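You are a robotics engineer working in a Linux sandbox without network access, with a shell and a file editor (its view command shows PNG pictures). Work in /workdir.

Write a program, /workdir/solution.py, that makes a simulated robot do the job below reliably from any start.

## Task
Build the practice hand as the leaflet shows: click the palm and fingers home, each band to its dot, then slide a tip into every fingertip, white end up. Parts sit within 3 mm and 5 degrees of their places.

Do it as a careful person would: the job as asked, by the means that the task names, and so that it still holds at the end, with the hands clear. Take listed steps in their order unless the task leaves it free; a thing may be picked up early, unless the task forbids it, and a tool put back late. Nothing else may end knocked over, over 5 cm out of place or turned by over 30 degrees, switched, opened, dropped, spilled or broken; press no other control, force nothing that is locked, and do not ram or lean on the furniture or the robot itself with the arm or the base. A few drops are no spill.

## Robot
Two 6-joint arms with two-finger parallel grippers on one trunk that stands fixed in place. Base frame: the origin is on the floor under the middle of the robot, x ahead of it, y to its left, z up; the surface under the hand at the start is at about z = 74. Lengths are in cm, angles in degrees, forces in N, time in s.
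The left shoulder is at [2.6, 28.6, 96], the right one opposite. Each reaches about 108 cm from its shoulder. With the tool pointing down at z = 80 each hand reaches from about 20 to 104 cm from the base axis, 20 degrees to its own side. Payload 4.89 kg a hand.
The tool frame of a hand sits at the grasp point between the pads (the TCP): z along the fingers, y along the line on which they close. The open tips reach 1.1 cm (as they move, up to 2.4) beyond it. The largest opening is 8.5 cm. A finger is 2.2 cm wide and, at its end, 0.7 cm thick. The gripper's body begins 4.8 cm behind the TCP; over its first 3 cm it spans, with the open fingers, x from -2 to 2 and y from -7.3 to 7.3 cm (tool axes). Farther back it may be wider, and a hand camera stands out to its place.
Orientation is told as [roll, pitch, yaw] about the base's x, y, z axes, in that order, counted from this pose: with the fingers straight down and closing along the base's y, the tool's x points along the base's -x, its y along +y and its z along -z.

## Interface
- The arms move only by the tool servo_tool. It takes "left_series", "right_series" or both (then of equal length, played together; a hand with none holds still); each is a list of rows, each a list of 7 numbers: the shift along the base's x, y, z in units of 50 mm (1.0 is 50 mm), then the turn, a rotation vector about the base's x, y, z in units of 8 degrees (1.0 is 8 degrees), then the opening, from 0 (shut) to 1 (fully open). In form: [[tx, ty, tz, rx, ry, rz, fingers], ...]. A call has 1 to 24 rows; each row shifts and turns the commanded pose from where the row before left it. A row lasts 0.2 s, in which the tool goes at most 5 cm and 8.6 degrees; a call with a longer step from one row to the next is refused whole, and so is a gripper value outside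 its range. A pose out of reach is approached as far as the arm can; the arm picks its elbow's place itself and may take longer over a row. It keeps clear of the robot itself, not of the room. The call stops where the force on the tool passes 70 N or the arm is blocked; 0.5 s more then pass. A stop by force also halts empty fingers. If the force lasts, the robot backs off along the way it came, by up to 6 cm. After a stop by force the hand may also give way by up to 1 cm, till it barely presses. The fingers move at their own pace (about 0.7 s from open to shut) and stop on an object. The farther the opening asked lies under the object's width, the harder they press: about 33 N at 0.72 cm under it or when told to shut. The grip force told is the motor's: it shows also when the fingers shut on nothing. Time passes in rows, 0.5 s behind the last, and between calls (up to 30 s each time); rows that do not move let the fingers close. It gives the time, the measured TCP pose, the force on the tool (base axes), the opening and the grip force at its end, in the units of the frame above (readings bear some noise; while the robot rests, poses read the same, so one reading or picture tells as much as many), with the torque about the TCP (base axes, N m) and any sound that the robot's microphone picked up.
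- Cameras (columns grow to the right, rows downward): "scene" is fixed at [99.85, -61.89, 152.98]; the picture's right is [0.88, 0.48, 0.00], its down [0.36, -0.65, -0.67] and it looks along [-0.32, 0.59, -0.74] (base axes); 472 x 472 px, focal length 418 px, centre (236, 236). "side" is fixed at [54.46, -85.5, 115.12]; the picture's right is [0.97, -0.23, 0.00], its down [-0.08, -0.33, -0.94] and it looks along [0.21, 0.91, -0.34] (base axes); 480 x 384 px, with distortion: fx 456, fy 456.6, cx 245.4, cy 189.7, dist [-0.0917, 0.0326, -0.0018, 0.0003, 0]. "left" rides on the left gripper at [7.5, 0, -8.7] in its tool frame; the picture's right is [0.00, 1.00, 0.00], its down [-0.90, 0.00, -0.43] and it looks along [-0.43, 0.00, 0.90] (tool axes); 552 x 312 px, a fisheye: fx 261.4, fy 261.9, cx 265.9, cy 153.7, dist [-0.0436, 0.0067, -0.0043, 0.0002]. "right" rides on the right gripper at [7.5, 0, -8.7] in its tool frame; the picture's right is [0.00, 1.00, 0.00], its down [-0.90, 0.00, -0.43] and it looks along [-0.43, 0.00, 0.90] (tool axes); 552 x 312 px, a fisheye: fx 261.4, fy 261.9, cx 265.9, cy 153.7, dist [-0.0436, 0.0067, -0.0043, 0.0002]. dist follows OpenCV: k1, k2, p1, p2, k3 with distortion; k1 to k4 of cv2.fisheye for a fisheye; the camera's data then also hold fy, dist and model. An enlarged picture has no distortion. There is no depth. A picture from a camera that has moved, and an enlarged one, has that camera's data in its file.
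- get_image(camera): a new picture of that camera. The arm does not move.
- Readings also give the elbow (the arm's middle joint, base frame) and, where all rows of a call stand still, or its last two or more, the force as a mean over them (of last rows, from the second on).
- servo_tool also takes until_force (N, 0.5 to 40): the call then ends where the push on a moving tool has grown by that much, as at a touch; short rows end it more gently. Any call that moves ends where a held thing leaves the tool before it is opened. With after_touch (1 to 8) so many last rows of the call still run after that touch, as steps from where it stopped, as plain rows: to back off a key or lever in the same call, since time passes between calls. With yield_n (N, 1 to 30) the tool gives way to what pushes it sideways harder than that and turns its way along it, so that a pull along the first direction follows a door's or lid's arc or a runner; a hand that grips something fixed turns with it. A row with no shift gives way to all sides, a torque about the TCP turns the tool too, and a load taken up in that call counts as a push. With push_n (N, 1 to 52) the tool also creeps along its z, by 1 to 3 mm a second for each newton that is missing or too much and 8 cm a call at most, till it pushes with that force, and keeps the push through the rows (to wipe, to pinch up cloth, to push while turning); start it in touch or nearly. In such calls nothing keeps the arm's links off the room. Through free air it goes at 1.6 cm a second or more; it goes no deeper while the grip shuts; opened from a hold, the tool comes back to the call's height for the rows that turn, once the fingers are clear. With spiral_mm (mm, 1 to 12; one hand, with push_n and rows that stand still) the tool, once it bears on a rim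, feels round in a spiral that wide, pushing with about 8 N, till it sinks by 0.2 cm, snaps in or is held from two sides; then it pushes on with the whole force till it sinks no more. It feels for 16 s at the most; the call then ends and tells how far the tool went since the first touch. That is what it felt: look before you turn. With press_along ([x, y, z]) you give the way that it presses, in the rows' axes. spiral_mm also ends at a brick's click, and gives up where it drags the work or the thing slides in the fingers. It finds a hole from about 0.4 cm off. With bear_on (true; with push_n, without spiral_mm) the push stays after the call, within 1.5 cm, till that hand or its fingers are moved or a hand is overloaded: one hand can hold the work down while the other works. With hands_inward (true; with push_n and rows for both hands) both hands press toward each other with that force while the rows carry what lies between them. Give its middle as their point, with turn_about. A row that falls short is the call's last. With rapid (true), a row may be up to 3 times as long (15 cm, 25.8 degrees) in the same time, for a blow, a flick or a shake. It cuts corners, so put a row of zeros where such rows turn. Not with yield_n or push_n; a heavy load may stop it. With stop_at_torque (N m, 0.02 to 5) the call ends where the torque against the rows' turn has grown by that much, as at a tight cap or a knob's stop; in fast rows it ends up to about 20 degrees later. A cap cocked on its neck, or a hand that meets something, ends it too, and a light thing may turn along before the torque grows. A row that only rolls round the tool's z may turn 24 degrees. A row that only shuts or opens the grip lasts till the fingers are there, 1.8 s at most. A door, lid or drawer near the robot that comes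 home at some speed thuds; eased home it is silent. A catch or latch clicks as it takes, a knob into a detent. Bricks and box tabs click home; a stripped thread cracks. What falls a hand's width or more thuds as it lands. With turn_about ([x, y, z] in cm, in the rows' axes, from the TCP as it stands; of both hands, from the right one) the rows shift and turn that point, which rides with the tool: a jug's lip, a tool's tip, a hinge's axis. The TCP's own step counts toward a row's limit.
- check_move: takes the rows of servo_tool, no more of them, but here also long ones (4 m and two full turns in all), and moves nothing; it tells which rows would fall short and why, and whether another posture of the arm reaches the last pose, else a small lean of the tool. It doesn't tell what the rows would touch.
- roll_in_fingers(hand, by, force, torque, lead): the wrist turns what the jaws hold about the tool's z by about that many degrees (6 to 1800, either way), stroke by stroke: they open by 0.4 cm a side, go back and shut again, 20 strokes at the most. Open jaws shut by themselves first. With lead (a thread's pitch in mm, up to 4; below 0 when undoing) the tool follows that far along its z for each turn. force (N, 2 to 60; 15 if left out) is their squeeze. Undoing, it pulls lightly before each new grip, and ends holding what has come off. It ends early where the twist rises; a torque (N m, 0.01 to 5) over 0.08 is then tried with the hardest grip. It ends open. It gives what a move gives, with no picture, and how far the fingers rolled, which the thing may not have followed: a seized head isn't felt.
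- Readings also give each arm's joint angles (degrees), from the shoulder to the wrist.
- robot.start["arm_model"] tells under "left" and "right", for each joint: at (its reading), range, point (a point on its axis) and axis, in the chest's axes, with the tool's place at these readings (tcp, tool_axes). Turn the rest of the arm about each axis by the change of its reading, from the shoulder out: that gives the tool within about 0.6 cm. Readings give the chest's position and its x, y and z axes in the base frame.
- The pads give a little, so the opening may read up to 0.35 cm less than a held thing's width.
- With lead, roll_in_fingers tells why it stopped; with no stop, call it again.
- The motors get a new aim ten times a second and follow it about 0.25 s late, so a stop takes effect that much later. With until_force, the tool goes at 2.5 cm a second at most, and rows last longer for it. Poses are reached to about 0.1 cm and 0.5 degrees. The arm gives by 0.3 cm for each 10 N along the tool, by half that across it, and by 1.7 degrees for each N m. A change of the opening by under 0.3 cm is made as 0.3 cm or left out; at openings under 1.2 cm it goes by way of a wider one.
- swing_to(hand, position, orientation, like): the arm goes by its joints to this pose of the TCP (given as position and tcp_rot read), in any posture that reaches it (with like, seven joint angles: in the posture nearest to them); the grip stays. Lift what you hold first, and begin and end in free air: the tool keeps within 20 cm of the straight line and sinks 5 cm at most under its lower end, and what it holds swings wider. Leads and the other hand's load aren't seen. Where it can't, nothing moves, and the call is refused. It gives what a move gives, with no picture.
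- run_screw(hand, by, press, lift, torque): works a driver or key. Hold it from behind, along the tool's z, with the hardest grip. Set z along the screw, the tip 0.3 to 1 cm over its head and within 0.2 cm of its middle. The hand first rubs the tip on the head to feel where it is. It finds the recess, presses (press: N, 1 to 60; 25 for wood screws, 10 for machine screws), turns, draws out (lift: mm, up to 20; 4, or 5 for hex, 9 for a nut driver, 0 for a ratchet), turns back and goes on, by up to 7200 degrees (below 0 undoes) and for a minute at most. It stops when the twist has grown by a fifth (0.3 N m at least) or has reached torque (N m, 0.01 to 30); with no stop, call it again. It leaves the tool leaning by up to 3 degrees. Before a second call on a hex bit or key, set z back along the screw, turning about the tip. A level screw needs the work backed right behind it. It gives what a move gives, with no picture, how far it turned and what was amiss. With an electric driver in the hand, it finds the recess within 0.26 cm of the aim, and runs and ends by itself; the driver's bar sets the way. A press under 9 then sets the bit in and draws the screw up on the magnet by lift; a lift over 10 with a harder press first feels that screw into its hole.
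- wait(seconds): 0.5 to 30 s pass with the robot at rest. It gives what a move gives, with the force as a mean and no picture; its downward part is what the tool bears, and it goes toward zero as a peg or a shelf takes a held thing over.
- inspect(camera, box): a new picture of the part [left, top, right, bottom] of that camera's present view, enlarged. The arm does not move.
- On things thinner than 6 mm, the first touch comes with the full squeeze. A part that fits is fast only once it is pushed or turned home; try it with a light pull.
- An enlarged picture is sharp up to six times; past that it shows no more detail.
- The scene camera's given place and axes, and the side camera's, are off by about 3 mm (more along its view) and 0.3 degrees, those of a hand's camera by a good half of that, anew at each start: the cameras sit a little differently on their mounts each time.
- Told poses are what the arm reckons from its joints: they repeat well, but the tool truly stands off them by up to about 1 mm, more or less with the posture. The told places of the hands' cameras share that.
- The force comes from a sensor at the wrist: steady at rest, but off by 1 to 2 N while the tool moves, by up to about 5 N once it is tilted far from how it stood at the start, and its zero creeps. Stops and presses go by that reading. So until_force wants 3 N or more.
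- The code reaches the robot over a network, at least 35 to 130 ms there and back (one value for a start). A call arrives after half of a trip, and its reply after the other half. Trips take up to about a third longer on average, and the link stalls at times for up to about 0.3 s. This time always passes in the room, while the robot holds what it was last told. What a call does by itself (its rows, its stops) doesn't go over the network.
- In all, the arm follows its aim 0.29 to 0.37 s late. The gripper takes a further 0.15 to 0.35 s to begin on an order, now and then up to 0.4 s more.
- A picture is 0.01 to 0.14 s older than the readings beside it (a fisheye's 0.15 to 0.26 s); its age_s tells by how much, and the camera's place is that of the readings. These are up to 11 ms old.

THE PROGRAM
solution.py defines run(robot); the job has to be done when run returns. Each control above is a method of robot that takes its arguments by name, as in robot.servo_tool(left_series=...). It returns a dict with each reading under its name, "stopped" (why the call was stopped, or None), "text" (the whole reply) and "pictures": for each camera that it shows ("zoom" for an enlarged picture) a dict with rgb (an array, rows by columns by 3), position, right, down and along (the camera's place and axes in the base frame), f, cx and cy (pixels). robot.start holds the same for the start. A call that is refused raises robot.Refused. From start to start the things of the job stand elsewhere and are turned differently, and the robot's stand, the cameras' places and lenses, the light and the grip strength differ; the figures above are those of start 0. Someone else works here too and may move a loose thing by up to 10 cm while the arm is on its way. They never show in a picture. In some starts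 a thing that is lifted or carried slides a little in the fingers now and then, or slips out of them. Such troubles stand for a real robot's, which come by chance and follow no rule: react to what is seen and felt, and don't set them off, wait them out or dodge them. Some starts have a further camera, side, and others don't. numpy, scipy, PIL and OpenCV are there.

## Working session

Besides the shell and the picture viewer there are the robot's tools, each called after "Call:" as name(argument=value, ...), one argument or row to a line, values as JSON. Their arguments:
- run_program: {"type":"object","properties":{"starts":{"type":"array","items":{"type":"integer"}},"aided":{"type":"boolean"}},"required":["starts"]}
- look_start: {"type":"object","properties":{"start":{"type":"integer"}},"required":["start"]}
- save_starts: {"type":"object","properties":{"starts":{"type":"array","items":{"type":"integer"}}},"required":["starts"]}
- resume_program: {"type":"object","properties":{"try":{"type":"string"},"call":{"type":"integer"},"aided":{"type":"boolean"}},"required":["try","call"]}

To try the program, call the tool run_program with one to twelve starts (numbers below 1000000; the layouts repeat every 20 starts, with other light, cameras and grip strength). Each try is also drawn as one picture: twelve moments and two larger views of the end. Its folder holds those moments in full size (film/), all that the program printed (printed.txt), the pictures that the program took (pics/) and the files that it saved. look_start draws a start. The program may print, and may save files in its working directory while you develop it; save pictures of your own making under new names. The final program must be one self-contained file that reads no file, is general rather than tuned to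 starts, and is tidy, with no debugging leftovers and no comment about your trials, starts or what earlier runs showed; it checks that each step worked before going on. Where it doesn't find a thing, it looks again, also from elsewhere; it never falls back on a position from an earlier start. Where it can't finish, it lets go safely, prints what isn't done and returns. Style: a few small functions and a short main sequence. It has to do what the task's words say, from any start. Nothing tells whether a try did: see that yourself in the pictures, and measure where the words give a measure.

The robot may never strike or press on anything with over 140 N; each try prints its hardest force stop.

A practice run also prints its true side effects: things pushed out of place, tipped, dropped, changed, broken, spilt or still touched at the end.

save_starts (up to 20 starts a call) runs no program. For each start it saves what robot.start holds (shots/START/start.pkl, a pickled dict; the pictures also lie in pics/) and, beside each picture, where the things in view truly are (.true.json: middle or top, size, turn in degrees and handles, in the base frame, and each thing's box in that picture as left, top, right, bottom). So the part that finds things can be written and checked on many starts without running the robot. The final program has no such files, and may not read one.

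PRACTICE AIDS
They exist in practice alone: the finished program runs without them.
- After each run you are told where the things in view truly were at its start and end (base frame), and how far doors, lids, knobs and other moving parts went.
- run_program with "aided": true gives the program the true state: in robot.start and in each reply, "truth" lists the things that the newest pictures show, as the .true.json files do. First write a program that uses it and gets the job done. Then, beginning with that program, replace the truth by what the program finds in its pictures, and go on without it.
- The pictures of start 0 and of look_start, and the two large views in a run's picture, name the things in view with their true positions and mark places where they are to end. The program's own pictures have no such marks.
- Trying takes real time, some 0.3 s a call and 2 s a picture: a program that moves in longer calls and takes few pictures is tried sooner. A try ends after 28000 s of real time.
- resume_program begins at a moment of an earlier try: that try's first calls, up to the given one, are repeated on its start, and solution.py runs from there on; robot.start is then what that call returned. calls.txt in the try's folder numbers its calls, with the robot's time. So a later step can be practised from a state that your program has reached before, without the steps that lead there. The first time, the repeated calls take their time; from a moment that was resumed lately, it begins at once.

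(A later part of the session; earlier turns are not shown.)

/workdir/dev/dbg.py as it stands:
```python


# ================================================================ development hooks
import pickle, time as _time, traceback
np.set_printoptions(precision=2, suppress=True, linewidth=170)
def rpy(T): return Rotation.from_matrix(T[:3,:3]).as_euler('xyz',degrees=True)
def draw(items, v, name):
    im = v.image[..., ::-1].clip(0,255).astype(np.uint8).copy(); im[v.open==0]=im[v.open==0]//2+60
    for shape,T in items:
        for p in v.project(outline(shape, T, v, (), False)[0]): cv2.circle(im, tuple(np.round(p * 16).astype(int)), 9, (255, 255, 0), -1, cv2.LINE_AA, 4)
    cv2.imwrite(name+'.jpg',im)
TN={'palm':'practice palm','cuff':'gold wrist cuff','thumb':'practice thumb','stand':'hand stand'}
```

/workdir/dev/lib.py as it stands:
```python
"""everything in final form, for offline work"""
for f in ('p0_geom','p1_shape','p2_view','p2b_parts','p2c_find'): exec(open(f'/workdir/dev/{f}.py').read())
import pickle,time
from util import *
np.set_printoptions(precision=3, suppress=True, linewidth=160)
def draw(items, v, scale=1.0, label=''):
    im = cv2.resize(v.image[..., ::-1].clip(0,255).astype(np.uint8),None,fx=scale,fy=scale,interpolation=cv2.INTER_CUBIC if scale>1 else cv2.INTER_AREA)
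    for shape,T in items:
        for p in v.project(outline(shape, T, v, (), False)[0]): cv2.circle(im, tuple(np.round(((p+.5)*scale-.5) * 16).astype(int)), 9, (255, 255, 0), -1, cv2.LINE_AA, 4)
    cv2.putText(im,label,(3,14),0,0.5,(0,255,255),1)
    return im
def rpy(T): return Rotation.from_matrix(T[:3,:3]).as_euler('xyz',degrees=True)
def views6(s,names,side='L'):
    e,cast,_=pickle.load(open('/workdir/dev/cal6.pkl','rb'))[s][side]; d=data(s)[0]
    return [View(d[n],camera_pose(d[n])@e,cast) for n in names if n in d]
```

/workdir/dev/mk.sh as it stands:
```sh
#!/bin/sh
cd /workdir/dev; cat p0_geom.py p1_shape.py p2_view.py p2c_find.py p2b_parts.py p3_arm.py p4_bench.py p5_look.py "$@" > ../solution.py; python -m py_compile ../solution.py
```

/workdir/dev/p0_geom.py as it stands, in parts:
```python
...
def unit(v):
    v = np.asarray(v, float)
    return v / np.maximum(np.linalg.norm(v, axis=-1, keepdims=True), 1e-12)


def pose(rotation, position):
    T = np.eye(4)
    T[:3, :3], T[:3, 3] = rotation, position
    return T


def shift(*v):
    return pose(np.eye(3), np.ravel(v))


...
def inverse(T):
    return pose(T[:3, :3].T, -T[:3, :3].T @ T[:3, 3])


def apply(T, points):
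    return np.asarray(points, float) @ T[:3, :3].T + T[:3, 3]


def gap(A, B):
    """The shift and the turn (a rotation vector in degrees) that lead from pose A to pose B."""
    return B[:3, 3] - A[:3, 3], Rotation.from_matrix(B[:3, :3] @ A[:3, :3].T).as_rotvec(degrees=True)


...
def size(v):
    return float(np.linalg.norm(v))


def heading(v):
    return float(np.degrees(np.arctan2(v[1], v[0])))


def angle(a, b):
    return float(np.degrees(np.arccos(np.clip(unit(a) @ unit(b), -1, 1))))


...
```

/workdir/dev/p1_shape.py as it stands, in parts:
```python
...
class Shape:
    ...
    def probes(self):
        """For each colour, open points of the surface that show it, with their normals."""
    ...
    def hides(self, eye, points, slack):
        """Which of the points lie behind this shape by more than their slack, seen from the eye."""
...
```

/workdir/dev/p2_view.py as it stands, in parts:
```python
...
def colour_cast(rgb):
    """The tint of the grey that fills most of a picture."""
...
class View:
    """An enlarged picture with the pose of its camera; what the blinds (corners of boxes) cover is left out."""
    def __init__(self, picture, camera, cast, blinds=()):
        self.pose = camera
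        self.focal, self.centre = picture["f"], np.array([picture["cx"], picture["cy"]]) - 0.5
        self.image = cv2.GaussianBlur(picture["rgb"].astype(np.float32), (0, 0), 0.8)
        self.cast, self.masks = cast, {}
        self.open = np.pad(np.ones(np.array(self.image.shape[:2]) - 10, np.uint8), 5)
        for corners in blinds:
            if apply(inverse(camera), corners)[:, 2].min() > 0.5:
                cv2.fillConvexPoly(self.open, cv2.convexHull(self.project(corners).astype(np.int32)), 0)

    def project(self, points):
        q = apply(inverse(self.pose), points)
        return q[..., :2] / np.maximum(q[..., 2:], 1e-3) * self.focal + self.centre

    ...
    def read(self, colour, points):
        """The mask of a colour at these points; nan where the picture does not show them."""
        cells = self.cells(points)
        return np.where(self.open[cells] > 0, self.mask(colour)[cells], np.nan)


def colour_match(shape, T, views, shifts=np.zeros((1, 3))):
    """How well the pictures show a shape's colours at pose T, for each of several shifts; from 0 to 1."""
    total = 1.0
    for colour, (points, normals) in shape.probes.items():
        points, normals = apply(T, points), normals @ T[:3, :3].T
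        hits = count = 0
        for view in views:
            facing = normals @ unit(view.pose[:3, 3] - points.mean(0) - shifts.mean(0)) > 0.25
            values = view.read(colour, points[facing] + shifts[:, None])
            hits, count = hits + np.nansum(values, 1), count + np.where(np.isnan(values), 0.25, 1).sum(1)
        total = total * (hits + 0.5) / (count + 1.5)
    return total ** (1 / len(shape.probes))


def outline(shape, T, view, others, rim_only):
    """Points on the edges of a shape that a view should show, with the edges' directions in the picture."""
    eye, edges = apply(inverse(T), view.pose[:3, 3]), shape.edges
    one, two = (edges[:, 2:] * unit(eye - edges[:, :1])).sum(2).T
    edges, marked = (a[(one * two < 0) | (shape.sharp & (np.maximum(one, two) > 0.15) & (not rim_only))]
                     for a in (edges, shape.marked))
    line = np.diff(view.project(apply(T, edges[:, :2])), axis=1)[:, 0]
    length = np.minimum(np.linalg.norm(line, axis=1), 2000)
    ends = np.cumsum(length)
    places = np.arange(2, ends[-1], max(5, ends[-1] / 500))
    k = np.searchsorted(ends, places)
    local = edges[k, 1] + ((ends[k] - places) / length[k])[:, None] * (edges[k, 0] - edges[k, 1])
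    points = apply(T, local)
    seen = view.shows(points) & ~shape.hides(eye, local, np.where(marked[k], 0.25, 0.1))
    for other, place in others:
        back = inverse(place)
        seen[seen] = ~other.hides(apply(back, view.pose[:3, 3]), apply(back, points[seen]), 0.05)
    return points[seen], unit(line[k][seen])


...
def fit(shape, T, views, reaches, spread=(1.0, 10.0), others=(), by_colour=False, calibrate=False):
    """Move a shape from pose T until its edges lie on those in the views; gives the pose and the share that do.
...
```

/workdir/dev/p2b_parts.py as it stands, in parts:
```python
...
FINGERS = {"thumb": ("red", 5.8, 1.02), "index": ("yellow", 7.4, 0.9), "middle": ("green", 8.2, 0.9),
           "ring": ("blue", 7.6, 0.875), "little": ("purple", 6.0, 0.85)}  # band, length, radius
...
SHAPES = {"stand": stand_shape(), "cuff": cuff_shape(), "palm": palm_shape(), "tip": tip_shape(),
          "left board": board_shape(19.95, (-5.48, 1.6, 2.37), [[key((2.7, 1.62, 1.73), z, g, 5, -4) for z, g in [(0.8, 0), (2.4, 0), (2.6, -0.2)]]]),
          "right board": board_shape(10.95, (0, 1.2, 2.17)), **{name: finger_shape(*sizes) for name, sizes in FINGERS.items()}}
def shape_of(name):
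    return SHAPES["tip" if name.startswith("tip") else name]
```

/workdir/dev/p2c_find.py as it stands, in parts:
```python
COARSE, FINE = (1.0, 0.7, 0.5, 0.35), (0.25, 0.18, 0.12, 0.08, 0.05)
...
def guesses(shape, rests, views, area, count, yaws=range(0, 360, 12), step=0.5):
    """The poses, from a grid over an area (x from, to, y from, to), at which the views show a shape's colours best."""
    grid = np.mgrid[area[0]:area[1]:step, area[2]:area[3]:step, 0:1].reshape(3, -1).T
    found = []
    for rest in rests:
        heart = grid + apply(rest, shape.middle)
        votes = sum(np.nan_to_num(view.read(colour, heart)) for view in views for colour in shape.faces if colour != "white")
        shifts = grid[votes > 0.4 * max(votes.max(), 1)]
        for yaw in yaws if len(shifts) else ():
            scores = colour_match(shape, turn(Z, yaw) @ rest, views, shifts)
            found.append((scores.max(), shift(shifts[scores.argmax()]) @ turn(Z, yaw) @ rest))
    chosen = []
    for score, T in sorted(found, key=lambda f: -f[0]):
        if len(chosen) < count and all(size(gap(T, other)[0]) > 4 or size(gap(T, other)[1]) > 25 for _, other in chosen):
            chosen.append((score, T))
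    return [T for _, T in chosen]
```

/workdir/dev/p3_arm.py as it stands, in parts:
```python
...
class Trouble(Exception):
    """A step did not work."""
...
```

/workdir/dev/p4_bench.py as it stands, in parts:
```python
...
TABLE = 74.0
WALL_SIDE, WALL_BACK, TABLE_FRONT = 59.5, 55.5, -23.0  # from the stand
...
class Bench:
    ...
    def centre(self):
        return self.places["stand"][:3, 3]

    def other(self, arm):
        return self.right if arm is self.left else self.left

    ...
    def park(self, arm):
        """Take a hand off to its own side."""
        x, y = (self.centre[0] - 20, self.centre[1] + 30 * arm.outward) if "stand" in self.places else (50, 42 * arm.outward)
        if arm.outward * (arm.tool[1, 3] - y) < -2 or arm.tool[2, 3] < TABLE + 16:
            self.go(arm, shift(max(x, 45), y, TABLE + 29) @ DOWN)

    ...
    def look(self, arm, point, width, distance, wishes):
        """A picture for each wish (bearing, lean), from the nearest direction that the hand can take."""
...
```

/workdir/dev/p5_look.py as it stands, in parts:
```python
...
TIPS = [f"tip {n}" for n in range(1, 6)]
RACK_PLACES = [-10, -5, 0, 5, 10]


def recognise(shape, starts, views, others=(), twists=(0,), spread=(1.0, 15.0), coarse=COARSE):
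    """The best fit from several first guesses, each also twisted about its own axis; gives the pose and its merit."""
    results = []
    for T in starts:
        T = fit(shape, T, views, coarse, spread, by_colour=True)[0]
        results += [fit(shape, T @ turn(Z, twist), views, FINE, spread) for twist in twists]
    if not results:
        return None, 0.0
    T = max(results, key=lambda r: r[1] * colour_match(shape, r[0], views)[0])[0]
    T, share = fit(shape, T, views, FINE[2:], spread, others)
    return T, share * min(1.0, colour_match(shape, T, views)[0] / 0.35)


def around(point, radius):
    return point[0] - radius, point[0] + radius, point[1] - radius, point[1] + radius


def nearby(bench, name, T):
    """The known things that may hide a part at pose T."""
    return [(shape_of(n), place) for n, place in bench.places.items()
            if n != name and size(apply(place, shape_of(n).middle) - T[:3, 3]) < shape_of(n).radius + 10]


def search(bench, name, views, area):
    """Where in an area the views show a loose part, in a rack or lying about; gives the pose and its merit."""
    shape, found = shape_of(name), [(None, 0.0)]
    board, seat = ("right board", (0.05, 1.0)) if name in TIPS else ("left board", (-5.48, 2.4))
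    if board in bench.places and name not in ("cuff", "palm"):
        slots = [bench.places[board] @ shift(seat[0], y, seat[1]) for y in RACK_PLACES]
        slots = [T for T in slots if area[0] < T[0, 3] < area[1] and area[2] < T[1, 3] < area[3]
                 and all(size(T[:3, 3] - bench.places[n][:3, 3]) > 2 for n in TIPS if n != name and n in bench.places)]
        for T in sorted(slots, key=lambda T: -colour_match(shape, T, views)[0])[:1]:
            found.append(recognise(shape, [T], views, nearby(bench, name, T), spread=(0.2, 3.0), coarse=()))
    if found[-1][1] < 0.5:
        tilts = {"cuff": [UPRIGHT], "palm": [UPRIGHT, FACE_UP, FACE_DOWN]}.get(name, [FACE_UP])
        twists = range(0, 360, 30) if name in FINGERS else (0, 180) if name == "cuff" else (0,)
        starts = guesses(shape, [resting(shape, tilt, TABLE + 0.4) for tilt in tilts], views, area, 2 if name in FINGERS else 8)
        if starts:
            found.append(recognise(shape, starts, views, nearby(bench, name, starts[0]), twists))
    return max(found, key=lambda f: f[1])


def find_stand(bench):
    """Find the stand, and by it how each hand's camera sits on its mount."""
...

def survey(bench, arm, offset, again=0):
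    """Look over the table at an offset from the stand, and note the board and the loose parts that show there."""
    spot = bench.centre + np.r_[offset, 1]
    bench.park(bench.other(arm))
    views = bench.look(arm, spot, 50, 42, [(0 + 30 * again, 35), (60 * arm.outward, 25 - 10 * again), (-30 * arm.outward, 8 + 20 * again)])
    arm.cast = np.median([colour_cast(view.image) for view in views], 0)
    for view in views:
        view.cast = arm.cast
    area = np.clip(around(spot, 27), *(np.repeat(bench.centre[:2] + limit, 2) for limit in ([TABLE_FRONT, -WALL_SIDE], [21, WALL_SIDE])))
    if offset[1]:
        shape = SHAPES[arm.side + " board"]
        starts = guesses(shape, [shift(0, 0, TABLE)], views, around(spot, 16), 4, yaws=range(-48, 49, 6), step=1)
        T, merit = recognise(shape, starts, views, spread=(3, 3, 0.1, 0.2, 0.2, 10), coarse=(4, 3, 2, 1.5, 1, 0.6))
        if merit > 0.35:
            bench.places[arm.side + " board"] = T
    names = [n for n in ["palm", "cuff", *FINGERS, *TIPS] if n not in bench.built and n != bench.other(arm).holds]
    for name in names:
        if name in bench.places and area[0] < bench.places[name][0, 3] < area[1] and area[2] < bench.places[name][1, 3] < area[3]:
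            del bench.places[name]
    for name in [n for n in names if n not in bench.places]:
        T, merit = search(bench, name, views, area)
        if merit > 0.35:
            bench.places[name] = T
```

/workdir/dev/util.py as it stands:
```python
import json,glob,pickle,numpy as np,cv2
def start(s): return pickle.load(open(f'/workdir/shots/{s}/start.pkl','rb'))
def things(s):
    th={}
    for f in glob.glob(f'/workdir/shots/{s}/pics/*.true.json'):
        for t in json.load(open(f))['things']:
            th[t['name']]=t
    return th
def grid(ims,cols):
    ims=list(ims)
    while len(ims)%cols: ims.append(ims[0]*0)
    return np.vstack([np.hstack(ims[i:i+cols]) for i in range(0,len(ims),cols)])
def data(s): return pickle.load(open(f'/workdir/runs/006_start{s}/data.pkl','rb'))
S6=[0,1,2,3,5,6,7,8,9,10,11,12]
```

View /workdir/v/a.png

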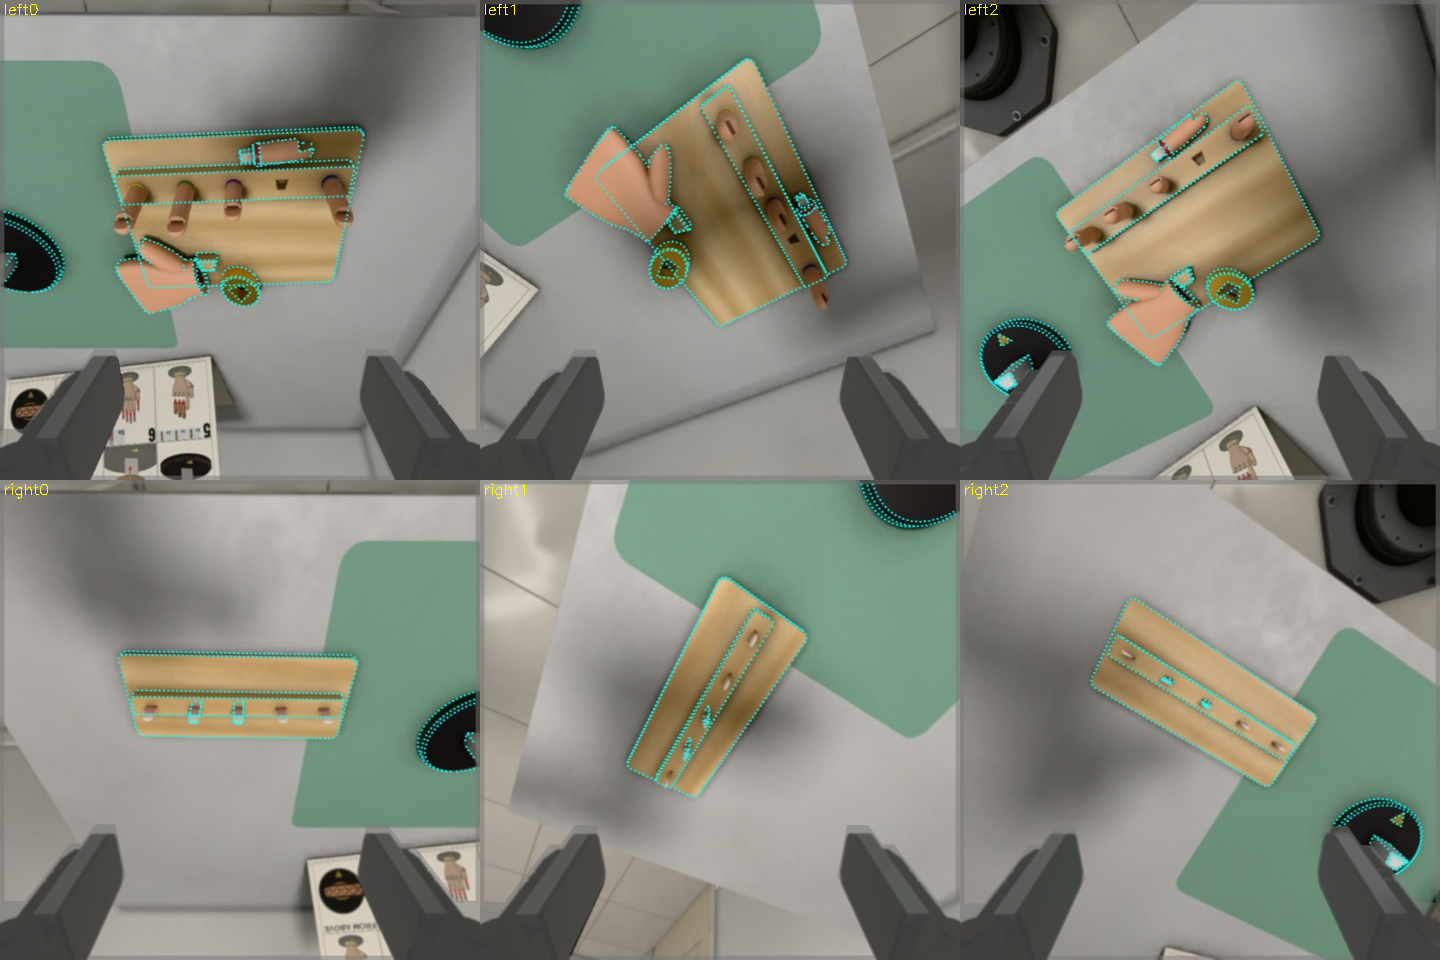

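```bash
cd /workdir/dev; python - <<'E'
s=open('p2_view.py').read()
i=s.index('def colour_match'); j=s.index('def outline')
s=s[:i]+'''def visible(points, view, others):
    """Which of the points no other thing (shape, pose) hides from a view."""
    seen = np.ones(len(points), bool)
    for shape, T in others:
        seen[seen] = ~shape.hides(apply(inverse(T), view.pose[:3, 3]), apply(inverse(T), points[seen]), 0.05)
    return seen


def colour_shares(shape, T, views, others=(), shifts=np.zeros((1, 3))):
    """For each colour of a shape at pose T, and each of several shifts: the share of it that shows that colour."""
    shares = []
    for colour, (points, normals) in shape.probes.items():
        points, normals = apply(T, points), normals @ T[:3, :3].T
        hits = count = np.zeros(len(shifts))
        for view in views:
            facing = points[normals @ unit(view.pose[:3, 3] - points.mean(0) - shifts.mean(0)) > 0.3]
            values = view.read(colour, facing[visible(facing, view, others)] + shifts[:, None])
            hits, count = hits + np.nansum(values, 1), count + np.where(np.isnan(values), 0.2, 1).sum(1)
        shares.append((hits + 1) / (count + 2))
    return np.array(shares)


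def colour_match(*arguments, **options):
    return np.exp(np.log(colour_shares(*arguments, **options)).mean(0))


'''+s[j:]
s=s.replace('''    for other, place in others:
        back = inverse(place)
        seen[seen] = ~other.hides(apply(back, view.pose[:3, 3]), apply(back, points[seen]), 0.05)
''','''    seen[seen] = visible(points[seen], view, others)
''')
s=s.replace('''        for corners in blinds:
            if apply(inverse(camera), corners)[:, 2].min() > 0.5:
                cv2.fillConvexPoly(self.open, cv2.convexHull(self.project(corners).astype(np.int32)), 0)
''','''        for corners in blinds:
            self.blind(corners)

    def blind(self, points):
        if apply(inverse(self.pose), points)[:, 2].min() > 0.5:
            cv2.fillConvexPoly(self.open, cv2.convexHull(self.project(points).astype(np.int32)), 0)
''')
open('p2_view.py','w').write(s)
s=open('p2c_find.py').read()
s=s.replace('views, shifts)','views, shifts=shifts)')
open('p2c_find.py','w').write(s)
s=open('p5_look.py').read()
s=s.replace('''    T = max(results, key=lambda r: r[1] * colour_match(shape, r[0], views)[0])[0]
    T, share = fit(shape, T, views, FINE[2:], spread, others)
    return T, share * min(1.0, colour_match(shape, T, views)[0] / 0.35)
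''','''    T = max(results, key=lambda r: r[1] * colour_match(shape, r[0], views)[0])[0]
    T, share = fit(shape, T, views, FINE[2:], spread, others)
    return T, share * min(1.0, colour_shares(shape, T, views, others).min() / 0.3)
''')
s=s.replace('''        for T in sorted(slots, key=lambda T: -colour_match(shape, T, views)[0])[:1]:
            found.append(recognise(shape, [T], views, nearby(bench, name, T), spread=(0.2, 3.0), coarse=()))
''','''        for T in sorted(slots, key=lambda T: -colour_match(shape, T, views, nearby(bench, name, T))[0])[:2]:
            found.append(recognise(shape, [T], views, nearby(bench, name, T), spread=(0.15, 2.0), coarse=()))
''').replace('if found[-1][1] < 0.5:','if max(merit for _, merit in found) < 0.5:')
i=s.index('def survey')
s=s[:i]+'''def survey(bench, side, wanted, again=0):
    """Look over the left (1), middle (0) or right (-1) of the table; note anew the wanted parts and those known there."""
    arm, spot = bench.right if side < 0 else bench.left, bench.centre + [-3 if side else -6, 30 * side, 1]
    bench.park(bench.other(arm))
    views = bench.look(arm, spot, 50, 42, [(-30 * arm.outward, 8 + 20 * again), (60 * arm.outward, 25 - 10 * again), (20 * again, 42)])
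    arm.cast = np.median([colour_cast(view.image) for view in views], 0)
    for view in views:
        view.cast = arm.cast
    if side:
        shape = SHAPES[arm.side + " board"]
        starts = guesses(shape, [shift(0, 0, TABLE)], views, around(spot, 16), 4, yaws=range(-48, 49, 6), step=1)
        T, merit = recognise(shape, starts, views, spread=(3, 3, 0.1, 0.2, 0.2, 10), coarse=(4, 3, 2, 1.5, 1, 0.6))
        if merit > 0.35:
            bench.places[arm.side + " board"] = T
            views += [bench.view(arm, apply(T, [RACKS[arm.side][0], y, 4]), 16) for y in (-6, 6)]
    area = np.clip(around(spot, 27), *(np.repeat(bench.centre[:2] + limit, 2) for limit in ([TABLE_FRONT, -WALL_SIDE], [21, WALL_SIDE])))
    known = [n for n in PARTS if n in bench.places and n not in bench.built and within(around(spot, 20), bench.places[n])]
    for name in {*known, *wanted}:
        bench.places.pop(name, None)
    for name in [n for n in PARTS if n in known or n in wanted]:
        T, merit = search(bench, name, views, area)
        if merit > 0.4:
            bench.places[name] = T


def examine(bench, name):
    """Look closely where a part was seen; gives the views if it is there, and notes its exact pose."""
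    shape, T = shape_of(name), bench.places[name]
    middle = apply(T, shape.middle)
    arm = bench.left if middle[1] > bench.centre[1] - 8 else bench.right
    bench.park(bench.other(arm))
    front = heading(T[:3, 0])
    wishes = ([(front, 45), (front + 70 * arm.outward, 25)] if angle(T[:3, 2], Z) < 20 and name not in ("cuff", "palm")
              else [(-40 * arm.outward, 35), (100 * arm.outward, 35), (20 * arm.outward, 8)])
    views = bench.look(arm, middle, 2 * shape.radius + 2, 27, wishes)
    T, merit = recognise(shape, [T], views, nearby(bench, name, T), twists_of(name), spread=(0.3, 4.0), coarse=())
    if merit < 0.62:
        T, merit = search(bench, name, views, around(middle, 4))
    if merit < 0.55:
        del bench.places[name]
        return None
    bench.places[name] = T
    return views


def find(bench, name):
    """Make sure where a loose part is; gives close views of it."""
    first = -1 if name in TIPS else 1
    for again, side in [(None, None), *itertools.product((0, 1), (first, 0, -first))]:
        if side is not None:
            survey(bench, side, [name], again)
        views = name in bench.places and examine(bench, name)
        if views:
            return views
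    raise Trouble("it is not to be seen")
'''
s=s.replace('''RACK_PLACES = [-10, -5, 0, 5, 10]
''','''PARTS = ["palm", "cuff", *FINGERS, *TIPS]
RACKS = {"left": (-5.48, 2.4), "right": (0.05, 1.0)}  # x and z of the seats on each board
''')
s=s.replace('''def nearby(''','''def within(area, T):
    return area[0] < T[0, 3] < area[1] and area[2] < T[1, 3] < area[3]


def twists_of(name):
    """The turns about its own axis that leave a part's outline much the same."""
    return range(0, 360, 30) if name in FINGERS else (0, 180) if name == "cuff" else (0,)


def nearby(''')
s=s.replace('''    board, seat = ("right board", (0.05, 1.0)) if name in TIPS else ("left board", (-5.48, 2.4))
    if board in bench.places and name not in ("cuff", "palm"):
        slots = [bench.places[board] @ shift(seat[0], y, seat[1]) for y in RACK_PLACES]
        slots = [T for T in slots if area[0] < T[0, 3] < area[1] and area[2] < T[1, 3] < area[3]
                 and all(size(T[:3, 3] - bench.places[n][:3, 3]) > 2 for n in TIPS if n != name and n in bench.places)]
''','''    side = "right" if name in TIPS else "left"
    if side + " board" in bench.places and name not in ("cuff", "palm"):
        slots = [bench.places[side + " board"] @ shift(RACKS[side][0], y, RACKS[side][1]) for y in range(-10, 11, 5)]
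        taken = [T[:3, 3] for n, T in bench.places.items() if n != name and n in (*FINGERS, *TIPS)]
        slots = [T for T in slots if within(area, T) and all(size(T[:3, 3] - place) > 1 for place in taken)]
''')
s=s.replace('''        twists = range(0, 360, 30) if name in FINGERS else (0, 180) if name == "cuff" else (0,)
''','').replace('starts[0]), twists))','starts[0]), twists_of(name)))')
open('p5_look.py','w').write(s)
E
cat > e3.py <<'E'
_search=search; _survey=survey; LOG=[]
def search(bench,name,views,area):
    t=_time.time(); T,m=_search(bench,name,views,area)
    if not LOG or LOG[-1] is not views: LOG.append(views)
    print(name,round(m,2),end='; '); return T,m
def run(robot):
    b=Bench(robot)
    try:
        find_stand(b)
        survey(b,1,PARTS[:7]); survey(b,-1,TIPS)
        for n in PARTS[:3]:
            LOG.append(find(b,n))
    except Exception: traceback.print_exc(file=__import__('sys').stdout)
    for vs in LOG:
        for v in vs: v.masks={}; v.image=v.image.round().astype(np.uint8)
    pickle.dump(([[v.__dict__ for v in vs] for vs in LOG],b.places),open('views.pkl','wb'))
E
./mk.sh dbg.py e3.py
```

```text
(no output)
```

Call:
run_program(
  starts=[4,13,14,15,16,17,18,19],
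  aided=true,
)

```text
start 4: the program ran to its end; ended at 149 s after 85 calls; force stops 0; side effects: none; picture: runs/009_start4/film.png
truly, at the start (base frame, cm): hand stand middle [68.3, 4.0, 77.1], turned -90.0 degrees; gold wrist cuff middle [75.7, 47.0, 75.1], turned 161.0 degrees; long french tip middle [63.8, -14.7, 77.0], turned -72.0 degrees; long french tip middle [65.4, -19.5, 77.0], turned -72.0 degrees; long french tip middle [67.1, -24.2, 77.0], turned -72.0 degrees; long french tip middle [68.6, -29.0, 77.0], turned -72.0 degrees; long french tip middle [70.0, -33.8, 77.0], turned -72.0 degrees; practice palm middle [69.1, 30.7, 79.7], turned -14.0 degrees; practice thumb middle [50.7, 29.4, 75.3], turned -134.0 degrees; index finger middle [56.9, 22.6, 79.4], turned -95.0 degrees; middle finger middle [57.3, 27.6, 79.8], turned -95.0 degrees; ring finger middle [58.6, 42.5, 79.5], turned -95.0 degrees; little finger middle [57.7, 32.6, 78.7], turned -95.0 degrees; left practice hand parts board middle [63.2, 32.1, 75.3], turned -95.0 degrees; right practice hand parts board middle [67.0, -24.2, 75.1], turned -72.0 degrees
truly, at the end (base frame, cm): hand stand middle [68.3, 4.0, 77.1], turned -90.0 degrees; gold wrist cuff middle [75.7, 47.0, 75.1], turned 161.0 degrees; long french tip middle [63.8, -14.7, 77.0], turned -72.0 degrees; long french tip middle [65.4, -19.5, 77.0], turned -72.0 degrees; long french tip middle [67.1, -24.2, 77.0], turned -72.0 degrees; long french tip middle [68.6, -29.0, 77.0], turned -72.0 degrees; long french tip middle [70.0, -33.8, 77.0], turned -72.0 degrees; practice palm middle [69.1, 30.7, 79.7], turned -14.0 degrees; practice thumb middle [50.7, 29.4, 75.3], turned -134.0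 degrees; index finger middle [56.9, 22.6, 79.4], turned -95.0 degrees; middle finger middle [57.3, 27.6, 79.8], turned -95.0 degrees; ring finger middle [58.6, 42.5, 79.5], turned -95.0 degrees; little finger middle [57.7, 32.6, 78.7], turned -95.0 degrees; left practice hand parts board middle [63.2, 32.1, 75.3], turned -95.0 degrees; right practice hand parts board middle [67.0, -24.2, 75.1], turned -72.0 degrees
palm 0.71; cuff 0.84; thumb 0.86; index 0.32; middle 0.33; ring 0.29; little 0.21; tip 1 0.86; tip 2 0.85; tip 3 0.83; tip 4 0.81; tip 5 0.56;

start 13: the program ran to its end; ended at 147 s after 85 calls; force stops 0; side effects: none; picture: runs/009_start13/film.png
truly, at the start (base frame, cm): hand stand middle [73.3, -1.0, 77.1], turned -90.0 degrees; gold wrist cuff middle [72.3, 44.0, 75.1], turned 2.0 degrees; long french tip middle [74.9, -21.0, 77.0], turned -102.0 degrees; long french tip middle [73.9, -25.9, 77.0], turned -102.0 degrees; long french tip middle [73.1, -30.8, 77.0], turned -102.0 degrees; long french tip middle [72.1, -35.7, 77.0], turned -102.0 degrees; long french tip middle [70.9, -40.6, 77.0], turned -102.0 degrees; practice palm middle [77.6, 25.4, 79.7], turned -26.0 degrees; practice thumb middle [60.1, 26.1, 75.8], turned -82.0 degrees; index finger middle [63.8, 18.2, 79.4], turned -90.0 degrees; middle finger middle [63.8, 23.2, 79.8], turned -90.0 degrees; ring finger middle [63.8, 38.2, 79.5], turned -90.0 degrees; little finger middle [63.8, 28.2, 78.7], turned -90.0 degrees; left practice hand parts board middle [69.3, 28.2, 75.3], turned -90.0 degrees; right practice hand parts board middle [73.0, -30.8, 75.1], turned -102.0 degrees
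truly, at the end (base frame, cm): hand stand middle [73.3, -1.0, 77.1], turned -90.0 degrees; gold wrist cuff middle [72.3, 44.0, 75.1], turned 2.0 degrees; long french tip middle [74.9, -21.0, 77.0], turned -102.0 degrees; long french tip middle [73.9, -25.9, 77.0], turned -102.0 degrees; long french tip middle [73.1, -30.8, 77.0], turned -102.0 degrees; long french tip middle [72.1, -35.7, 77.0], turned -102.0 degrees; long french tip middle [70.9, -40.6, 77.0], turned -102.0 degrees; practice palm middle [77.6, 25.4, 79.7], turned -26.0 degrees; practice thumb middle [60.1, 26.1, 75.8], turned -82.0 degrees; index finger middle [63.8, 18.2, 79.4], turned -90.0 degrees; middle finger middle [63.8, 23.2, 79.8], turned -90.0 degrees; ring finger middle [63.8, 38.2, 79.5], turned -90.0 degrees; little finger middle [63.8, 28.2, 78.7], turned -90.0 degrees; left practice hand parts board middle [69.3, 28.2, 75.3], turned -90.0 degrees; right practice hand parts board middle [73.0, -30.8, 75.1], turned -102.0 degrees
palm 0.74; cuff 0.76; thumb 0.84; index 0.3; middle 0.33; ring 0.27; little 0.19; tip 1 0.87; tip 2 0.87; tip 3 0.86; tip 4 0.47; tip 5 0.28;

start 14: the program ran to its end; ended at 156 s after 85 calls; force stops 0; side effects: none; picture: runs/009_start14/film.png
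truly, at the start (base frame, cm): hand stand middle [63.3, 9.0, 77.1], turned -90.0 degrees; gold wrist cuff middle [69.4, 53.9, 75.5], turned -124.0 degrees; long french tip middle [64.9, -10.3, 77.0], turned -95.0 degrees; long french tip middle [64.4, -15.3, 77.0], turned -95.0 degrees; long french tip middle [64.2, -20.3, 77.0], turned -95.0 degrees; long french tip middle [63.7, -25.3, 77.0], turned -95.0 degrees; long french tip middle [63.2, -30.2, 77.0], turned -95.0 degrees; practice palm middle [66.0, 40.0, 76.5], turned -14.0 degrees; practice thumb middle [48.3, 51.8, 75.0], turned 177.0 degrees; index finger middle [53.8, 28.2, 79.4], turned -90.0 degrees; middle finger middle [53.8, 33.2, 79.8], turned -90.0 degrees; ring finger middle [53.8, 48.2, 79.5], turned -90.0 degrees; little finger middle [53.8, 38.2, 78.7], turned -90.0 degrees; right practice hand parts board middle [64.1, -20.3, 75.1], turned -95.0 degrees; left practice hand parts board middle [59.3, 38.2, 75.3], turned -90.0 degrees
truly, at the end (base frame, cm): hand stand middle [63.3, 9.0, 77.1], turned -90.0 degrees; gold wrist cuff middle [69.4, 53.9, 75.5], turned -124.0 degrees; long french tip middle [64.9, -10.3, 77.0], turned -95.0 degrees; long french tip middle [64.4, -15.3, 77.0], turned -95.0 degrees; long french tip middle [64.2, -20.3, 77.0], turned -95.0 degrees; long french tip middle [63.7, -25.3, 77.0], turned -95.0 degrees; long french tip middle [63.2, -30.2, 77.0], turned -95.0 degrees; practice palm middle [66.0, 40.0, 76.5], turned -14.0 degrees; practice thumb middle [48.3, 51.8, 75.0], turned 177.0 degrees; index finger middle [53.8, 28.2, 79.4], turned -90.0 degrees; middle finger middle [53.8, 33.2, 79.8], turned -90.0 degrees; ring finger middle [53.8, 48.2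, 79.5], turned -90.0 degrees; little finger middle [53.8, 38.2, 78.7], turned -90.0 degrees; left practice hand parts board middle [59.3, 38.2, 75.3], turned -90.0 degrees; right practice hand parts board middle [64.1, -20.3, 75.1], turned -95.0 degrees
palm 0.79; cuff 0.85; thumb 0.89; index 0.33; middle 0.33; ring 0.29; little 0.21; tip 1 0.87; tip 2 0.84; tip 3 0.48; tip 4 0.11; tip 5 0.11;

start 15: the program ran to its end; ended at 150 s after 85 calls; force stops 0; side effects: none; picture: runs/009_start15/film.png
truly, at the start (base frame, cm): hand stand middle [73.3, -1.0, 77.1], turned -90.0 degrees; gold wrist cuff middle [76.2, 44.6, 75.1], turned -116.0 degrees; long french tip middle [61.7, -20.0, 77.0], turned -84.0 degrees; long french tip middle [62.2, -25.0, 77.0], turned -84.0 degrees; long french tip middle [62.8, -29.9, 77.0], turned -84.0 degrees; long french tip middle [63.3, -34.9, 77.0], turned -84.0 degrees; long french tip middle [63.7, -39.9, 77.0], turned -84.0 degrees; practice palm middle [74.8, 19.5, 76.5], turned -101.0 degrees; practice thumb middle [52.5, 21.5, 75.0], turned -23.0 degrees; index finger middle [63.8, 18.2, 79.4], turned -90.0 degrees; middle finger middle [63.8, 23.2, 79.8], turned -90.0 degrees; ring finger middle [63.8, 38.2, 79.5], turned -90.0 degrees; little finger middle [63.8, 28.2, 78.7], turned -90.0 degrees; right practice hand parts board middle [62.8, -29.9, 75.1], turned -84.0 degrees; left practice hand parts board middle [69.3, 28.2, 75.3], turned -90.0 degrees
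truly, at the end (base frame, cm): hand stand middle [73.3, -1.0, 77.1], turned -90.0 degrees; gold wrist cuff middle [76.2, 44.6, 75.1], turned -116.0 degrees; long french tip middle [61.7, -20.0, 77.0], turned -84.0 degrees; long french tip middle [62.2, -25.0, 77.0], turned -84.0 degrees; long french tip middle [62.8, -29.9, 77.0], turned -84.0 degrees; long french tip middle [63.3, -34.9, 77.0], turned -84.0 degrees; long french tip middle [63.7, -39.9, 77.0], turned -84.0 degrees; practice palm middle [74.8, 19.5, 76.5], turned -101.0 degrees; practice thumb middle [52.5, 21.5, 75.0], turned -23.0 degrees; index finger middle [63.8, 18.2, 79.4], turned -90.0 degrees; middle finger middle [63.8, 23.2, 79.8], turned -90.0 degrees; ring finger middle [63.8, 38.2, 79.5], turned -90.0 degrees; little finger middle [63.8, 28.2, 78.7], turned -90.0 degrees; left practice hand parts board middle [69.3, 28.2, 75.3], turned -90.0 degrees; right practice hand parts board middle [62.8, -29.9, 75.1], turned -84.0 degrees
palm 0.65; cuff 0.82; thumb 0.89; index 0.28; middle 0.32; ring 0.3; little 0.2; tip 1 0.89; tip 2 0.88; tip 3 0.47; tip 4 0.06; tip 5 0.06;

start 16: the program ran to its end; ended at 161 s after 85 calls; force stops 0; side effects: none; picture: runs/009_start16/film.png
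truly, at the start (base frame, cm): hand stand middle [68.3, 4.0, 77.1], turned -90.0 degrees; gold wrist cuff middle [74.1, 32.1, 75.9], turned -16.0 degrees; long french tip middle [60.7, -15.7, 77.0], turned -63.0 degrees; long french tip middle [62.9, -20.2, 77.0], turned -63.0 degrees; long french tip middle [65.3, -24.6, 77.0], turned -63.0 degrees; long french tip middle [67.5, -29.1, 77.0], turned -63.0 degrees; long french tip middle [69.7, -33.6, 77.0], turned -63.0 degrees; practice palm middle [74.3, 23.7, 76.5], turned 17.0 degrees; practice thumb middle [51.8, 36.1, 75.0], turned -137.0 degrees; index finger middle [60.2, 23.8, 79.4], turned -87.0 degrees; middle finger middle [60.0, 28.8, 79.8], turned -87.0 degrees; ring finger middle [59.1, 43.7, 79.5], turned -87.0 degrees; little finger middle [59.7, 33.7, 78.7], turned -87.0 degrees; left practice hand parts board middle [65.2, 34.1, 75.3], turned -87.0 degrees; right practice hand parts board middle [65.2, -24.6, 75.1], turned -63.0 degrees
truly, at the end (base frame, cm): hand stand middle [68.3, 4.0, 77.1], turned -90.0 degrees; gold wrist cuff middle [74.1, 32.1, 75.9], turned -16.0 degrees; long french tip middle [60.7, -15.7, 77.0], turned -63.0 degrees; long french tip middle [62.9, -20.2, 77.0], turned -63.0 degrees; long french tip middle [65.3, -24.6, 77.0], turned -63.0 degrees; long french tip middle [67.5, -29.1, 77.0], turned -63.0 degrees; long french tip middle [69.7, -33.6, 77.0], turned -63.0 degrees; practice palm middle [74.3, 23.7, 76.5], turned 17.0 degrees; practice thumb middle [51.8, 36.1, 75.0], turned -137.0 degrees; index finger middle [60.2, 23.8, 79.4], turned -87.0 degrees; middle finger middle [60.0, 28.8, 79.8], turned -87.0 degrees; ring finger middle [59.1, 43.7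, 79.5], turned -87.0 degrees; little finger middle [59.7, 33.7, 78.7], turned -87.0 degrees; left practice hand parts board middle [65.2, 34.1, 75.3], turned -87.0 degrees; right practice hand parts board middle [65.2, -24.6, 75.1], turned -63.0 degrees
palm 0.81; cuff 0.86; thumb 0.9; index 0.32; middle 0.33; ring 0.33; little 0.21; tip 1 0.78; tip 2 0.77; tip 3 0.87; tip 4 0.84; tip 5 0.77;

start 17: the program ran to its end; ended at 157 s after 85 calls; force stops 0; side effects: none; picture: runs/009_start17/film.png
truly, at the start (base frame, cm): hand stand middle [63.3, 9.0, 77.1], turned -90.0 degrees; gold wrist cuff middle [64.3, 48.4, 75.9], turned 58.0 degrees; long french tip middle [60.3, -9.5, 77.0], turned -75.0 degrees; long french tip middle [61.6, -14.4, 77.0], turned -75.0 degrees; long french tip middle [63.1, -19.2, 77.0], turned -75.0 degrees; long french tip middle [64.4, -24.0, 77.0], turned -75.0 degrees; long french tip middle [65.5, -28.8, 77.0], turned -75.0 degrees; practice palm middle [66.0, 37.5, 79.7], turned 156.0 degrees; practice thumb middle [47.7, 33.4, 75.1], turned 98.0 degrees; index finger middle [54.8, 27.3, 79.4], turned -92.0 degrees; middle finger middle [55.0, 32.3, 79.8], turned -92.0 degrees; ring finger middle [55.7, 47.3, 79.5], turned -92.0 degrees; little finger middle [55.2, 37.3, 78.7], turned -92.0 degrees; right practice hand parts board middle [63.0, -19.2, 75.1], turned -75.0 degrees; left practice hand parts board middle [60.7, 37.1, 75.3], turned -92.0 degrees; practice hand leaflet middle [98.2, 14.2, 87.3], turned -97.0 degrees
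truly, at the end (base frame, cm): hand stand middle [63.3, 9.0, 77.1], turned -90.0 degrees; gold wrist cuff middle [64.3, 48.4, 75.9], turned 58.0 degrees; long french tip middle [60.3, -9.5, 77.0], turned -75.0 degrees; long french tip middle [61.6, -14.4, 77.0], turned -75.0 degrees; long french tip middle [63.1, -19.2, 77.0], turned -75.0 degrees; long french tip middle [64.4, -24.0, 77.0], turned -75.0 degrees; long french tip middle [65.5, -28.8, 77.0], turned -75.0 degrees; practice palm middle [66.0, 37.5, 79.7], turned 156.0 degrees; practice thumb middle [47.7, 33.4, 75.1], turned 98.0 degrees; index finger middle [54.8, 27.3, 79.4], turned -92.0 degrees; middle finger middle [55.0, 32.3, 79.8], turned -92.0 degrees; ring finger middle [55.7, 47.3, 79.5], turned -92.0 degrees; little finger middle [55.2, 37.3, 78.7], turned -92.0 degrees; left practice hand parts board middle [60.7, 37.1, 75.3], turned -92.0 degrees; right practice hand parts board middle [63.0, -19.2, 75.1], turned -75.0 degrees
palm 0.7; cuff 0.7; thumb 0.9; index 0.41; middle 0.32; ring 0.32; little 0.21; tip 1 0.84; tip 2 0.82; tip 3 0.52; tip 4 0.1; tip 5 0.1;

start 18: the program ran to its end; ended at 149 s after 84 calls; force stops 0; side effects: none; picture: runs/009_start18/film.png
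truly, at the start (base frame, cm): hand stand middle [73.3, -1.0, 77.1], turned -90.0 degrees; gold wrist cuff middle [80.0, 38.5, 75.9], turned 110.0 degrees; long french tip middle [69.1, -20.4, 77.0], turned -85.0 degrees; long french tip middle [69.5, -25.3, 77.0], turned -85.0 degrees; long french tip middle [70.0, -30.3, 77.0], turned -85.0 degrees; long french tip middle [70.4, -35.3, 77.0], turned -85.0 degrees; long french tip middle [70.7, -40.3, 77.0], turned -85.0 degrees; practice palm middle [81.9, 23.9, 76.3], turned -100.0 degrees; practice thumb middle [61.0, 40.0, 75.8], turned 38.0 degrees; index finger middle [65.4, 17.7, 79.4], turned -88.0 degrees; middle finger middle [65.2, 22.7, 79.8], turned -88.0 degrees; ring finger middle [64.8, 37.7, 79.5], turned -88.0 degrees; little finger middle [65.1, 27.7, 78.7], turned -88.0 degrees; left practice hand parts board middle [70.6, 27.9, 75.3], turned -88.0 degrees; right practice hand parts board middle [69.9, -30.3, 75.1], turned -85.0 degrees
truly, at the end (base frame, cm): hand stand middle [73.3, -1.0, 77.1], turned -90.0 degrees; gold wrist cuff middle [80.0, 38.5, 75.9], turned 110.0 degrees; long french tip middle [69.1, -20.4, 77.0], turned -85.0 degrees; long french tip middle [69.5, -25.3, 77.0], turned -85.0 degrees; long french tip middle [70.0, -30.3, 77.0], turned -85.0 degrees; long french tip middle [70.4, -35.3, 77.0], turned -85.0 degrees; long french tip middle [70.7, -40.3, 77.0], turned -85.0 degrees; practice palm middle [81.9, 23.9, 76.3], turned -100.0 degrees; practice thumb middle [61.0, 40.0, 75.8], turned 38.0 degrees; index finger middle [65.4, 17.7, 79.4], turned -88.0 degrees; middle finger middle [65.2, 22.7, 79.8], turned -88.0 degrees; ring finger middle [64.8, 37.7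, 79.5], turned -88.0 degrees; little finger middle [65.1, 27.7, 78.7], turned -88.0 degrees; left practice hand parts board middle [70.6, 27.9, 75.3], turned -88.0 degrees; right practice hand parts board middle [69.9, -30.3, 75.1], turned -85.0 degrees
palm 0.74; cuff 0.87; thumb 0.82; index 0.24; middle 0.32; ring 0.26; little 0.19; tip 1 0.87; tip 2 0.83; tip 3 0.74; tip 4 0.41; tip 5 0.19;

start 19: the program ran to its end; ended at 151 s after 85 calls; force stops 0; side effects: none; picture: runs/009_start19/film.png
truly, at the start (base frame, cm): hand stand middle [68.3, -1.0, 77.1], turned -90.0 degrees; gold wrist cuff middle [74.0, 43.7, 75.5], turned -74.0 degrees; long french tip middle [57.5, -20.1, 77.0], turned -67.0 degrees; long french tip middle [59.4, -24.7, 77.0], turned -67.0 degrees; long french tip middle [61.5, -29.2, 77.0], turned -67.0 degrees; long french tip middle [63.4, -33.8, 77.0], turned -67.0 degrees; long french tip middle [65.2, -38.5, 77.0], turned -67.0 degrees; practice palm middle [76.4, 27.6, 76.1], turned -158.0 degrees; practice thumb middle [51.2, 24.7, 75.3], turned -114.0 degrees; index finger middle [58.8, 18.2, 79.4], turned -90.0 degrees; middle finger middle [58.8, 23.2, 79.8], turned -90.0 degrees; ring finger middle [58.8, 38.2, 79.5], turned -90.0 degrees; little finger middle [58.8, 28.2, 78.7], turned -90.0 degrees; right practice hand parts board middle [61.4, -29.3, 75.1], turned -67.0 degrees; left practice hand parts board middle [64.3, 28.2, 75.3], turned -90.0 degrees
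truly, at the end (base frame, cm): hand stand middle [68.3, -1.0, 77.1], turned -90.0 degrees; gold wrist cuff middle [74.0, 43.7, 75.5], turned -74.0 degrees; long french tip middle [57.5, -20.1, 77.0], turned -67.0 degrees; long french tip middle [59.4, -24.7, 77.0], turned -67.0 degrees; long french tip middle [61.5, -29.2, 77.0], turned -67.0 degrees; long french tip middle [63.4, -33.8, 77.0], turned -67.0 degrees; long french tip middle [65.2, -38.5, 77.0], turned -67.0 degrees; practice palm middle [76.4, 27.6, 76.1], turned -158.0 degrees; practice thumb middle [51.2, 24.7, 75.3], turned -114.0 degrees; index finger middle [58.8, 18.2, 79.4], turned -90.0 degrees; middle finger middle [58.8, 23.2, 79.8], turned -90.0 degrees; ring finger middle [58.8, 38.2, 79.5], turned -90.0 degrees; little finger middle [58.8, 28.2, 78.7], turned -90.0 degrees; left practice hand parts board middle [64.3, 28.2, 75.3], turned -90.0 degrees; right practice hand parts board middle [61.4, -29.3, 75.1], turned -67.0 degrees
palm 0.81; cuff 0.87; thumb 0.89; index 0.27; middle 0.35; ring 0.5; little 0.15; tip 1 0.83; tip 2 0.81; tip 3 0.88; tip 4 0.77; tip 5 0.67;
```

```bash
cd /workdir/dev
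sed -i "s/('p0_geom','p1_shape','p2_view','p2b_parts','p2c_find')/('p0_geom','p1_shape','p2_view','p2c_find','p2b_parts','p3_arm','p4_bench','p5_look')/" lib.py
cat >> lib.py <<'E'
S9=[4,13,14,15,16,17,18,19]
def toview(d):
    v=View.__new__(View); v.__dict__.update(d); v.image=v.image.astype(np.float32); v.masks={}; return v
def load9(s):
    L,P=pickle.load(open(f'/workdir/runs/009_start{s}/views.pkl','rb')); return [[toview(d) for d in vs] for vs in L],P
class FakeRobot:
    def __init__(s,n): s.start=start(n)
E
cat > t_r.py <<'E'
from lib import *
ims=[]
for s in (14,15):
    L,P=load9(s)
    for side,V,names in (('left',L[0],['index','middle','little','thumb','ring']),('right',L[1],['tip']*5)):
        B=P[side+' board']; items=[]
        for n,y in zip(names,range(-10,11,5)):
            T=B@shift(RACKS[side][0],y,RACKS[side][1]); sh=SHAPES[n]; o=[(SHAPES[side+' board'],B)]
            T2,q=fit(sh,T,V,FINE,(.15,2),o); print(s,n,round(q,2),colour_shares(sh,T2,V,o).ravel(),colour_shares(sh,T2,V[3:],o).ravel(),gap(T,T2)[0]); items.append((sh,T2))
        ims+=[draw(items[:0],v,.7) for v in V[3:]]
cv2.imwrite('../v/a.png',grid(ims,4))
E
python t_r.py
```

```text
14 index 0.86 [0.82  0.599 0.116] [0.78  0.689 0.179] [-0.039  0.014  0.037]
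14 middle 0.86 [0.852 0.38  0.116] [0.785 0.51  0.179] [-0.002 -0.039  0.068]
14 little 0.87 [0.889 0.399 0.071] [0.959 0.618 0.125] [ 0.006 -0.042  0.078]
14 thumb 0.17 [0.009 0.026 0.106] [0.024 0.061 0.227] [ 0.012  0.094 -0.018]
14 ring 0.88 [0.887 0.316 0.1  ] [0.796 0.561 0.179] [ 0.017 -0.051  0.082]
14 tip 0.87 [0.146 0.662] [0.268 0.766] [-0.067  0.036  0.039]
14 tip 0.85 [0.296 0.719] [0.527 0.773] [-0.008  0.032  0.086]
14 tip 0.86 [0.368 0.798] [0.578 0.928] [-0.042  0.026  0.088]
14 tip 0.85 [0.052 0.643] [0.129 0.759] [-0.072  0.002  0.017]
14 tip 0.82 [0.029 0.692] [0.068 0.755] [-0.053  0.011 -0.007]
15 index 0.82 [0.839 0.598 0.116] [0.782 0.67  0.179] [-0.052  0.015  0.044]
15 middle 0.83 [0.87  0.34  0.116] [0.793 0.489 0.179] [-0.005 -0.031  0.079]
15 little 0.89 [0.949 0.416 0.071] [0.956 0.653 0.125] [-0.015 -0.034  0.106]
15 thumb 0.15 [0.009 0.029 0.086] [0.024 0.071 0.179] [0.018 0.106 0.009]
15 ring 0.88 [0.879 0.28  0.112] [0.789 0.542 0.179] [ 0.002 -0.031  0.108]
15 tip 0.84 [0.148 0.693] [0.179 0.725] [-0.097  0.05   0.088]
15 tip 0.87 [0.468 0.73 ] [0.537 0.759] [-0.005  0.033  0.084]
15 tip 0.9 [0.577 0.826] [0.647 0.914] [-0.035  0.026  0.085]
15 tip 0.86 [0.023 0.747] [0.041 0.769] [-0.092  0.017  0.064]
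15 tip 0.82 [0.019 0.709] [0.036 0.769] [ 0.053  0.072 -0.138]
```

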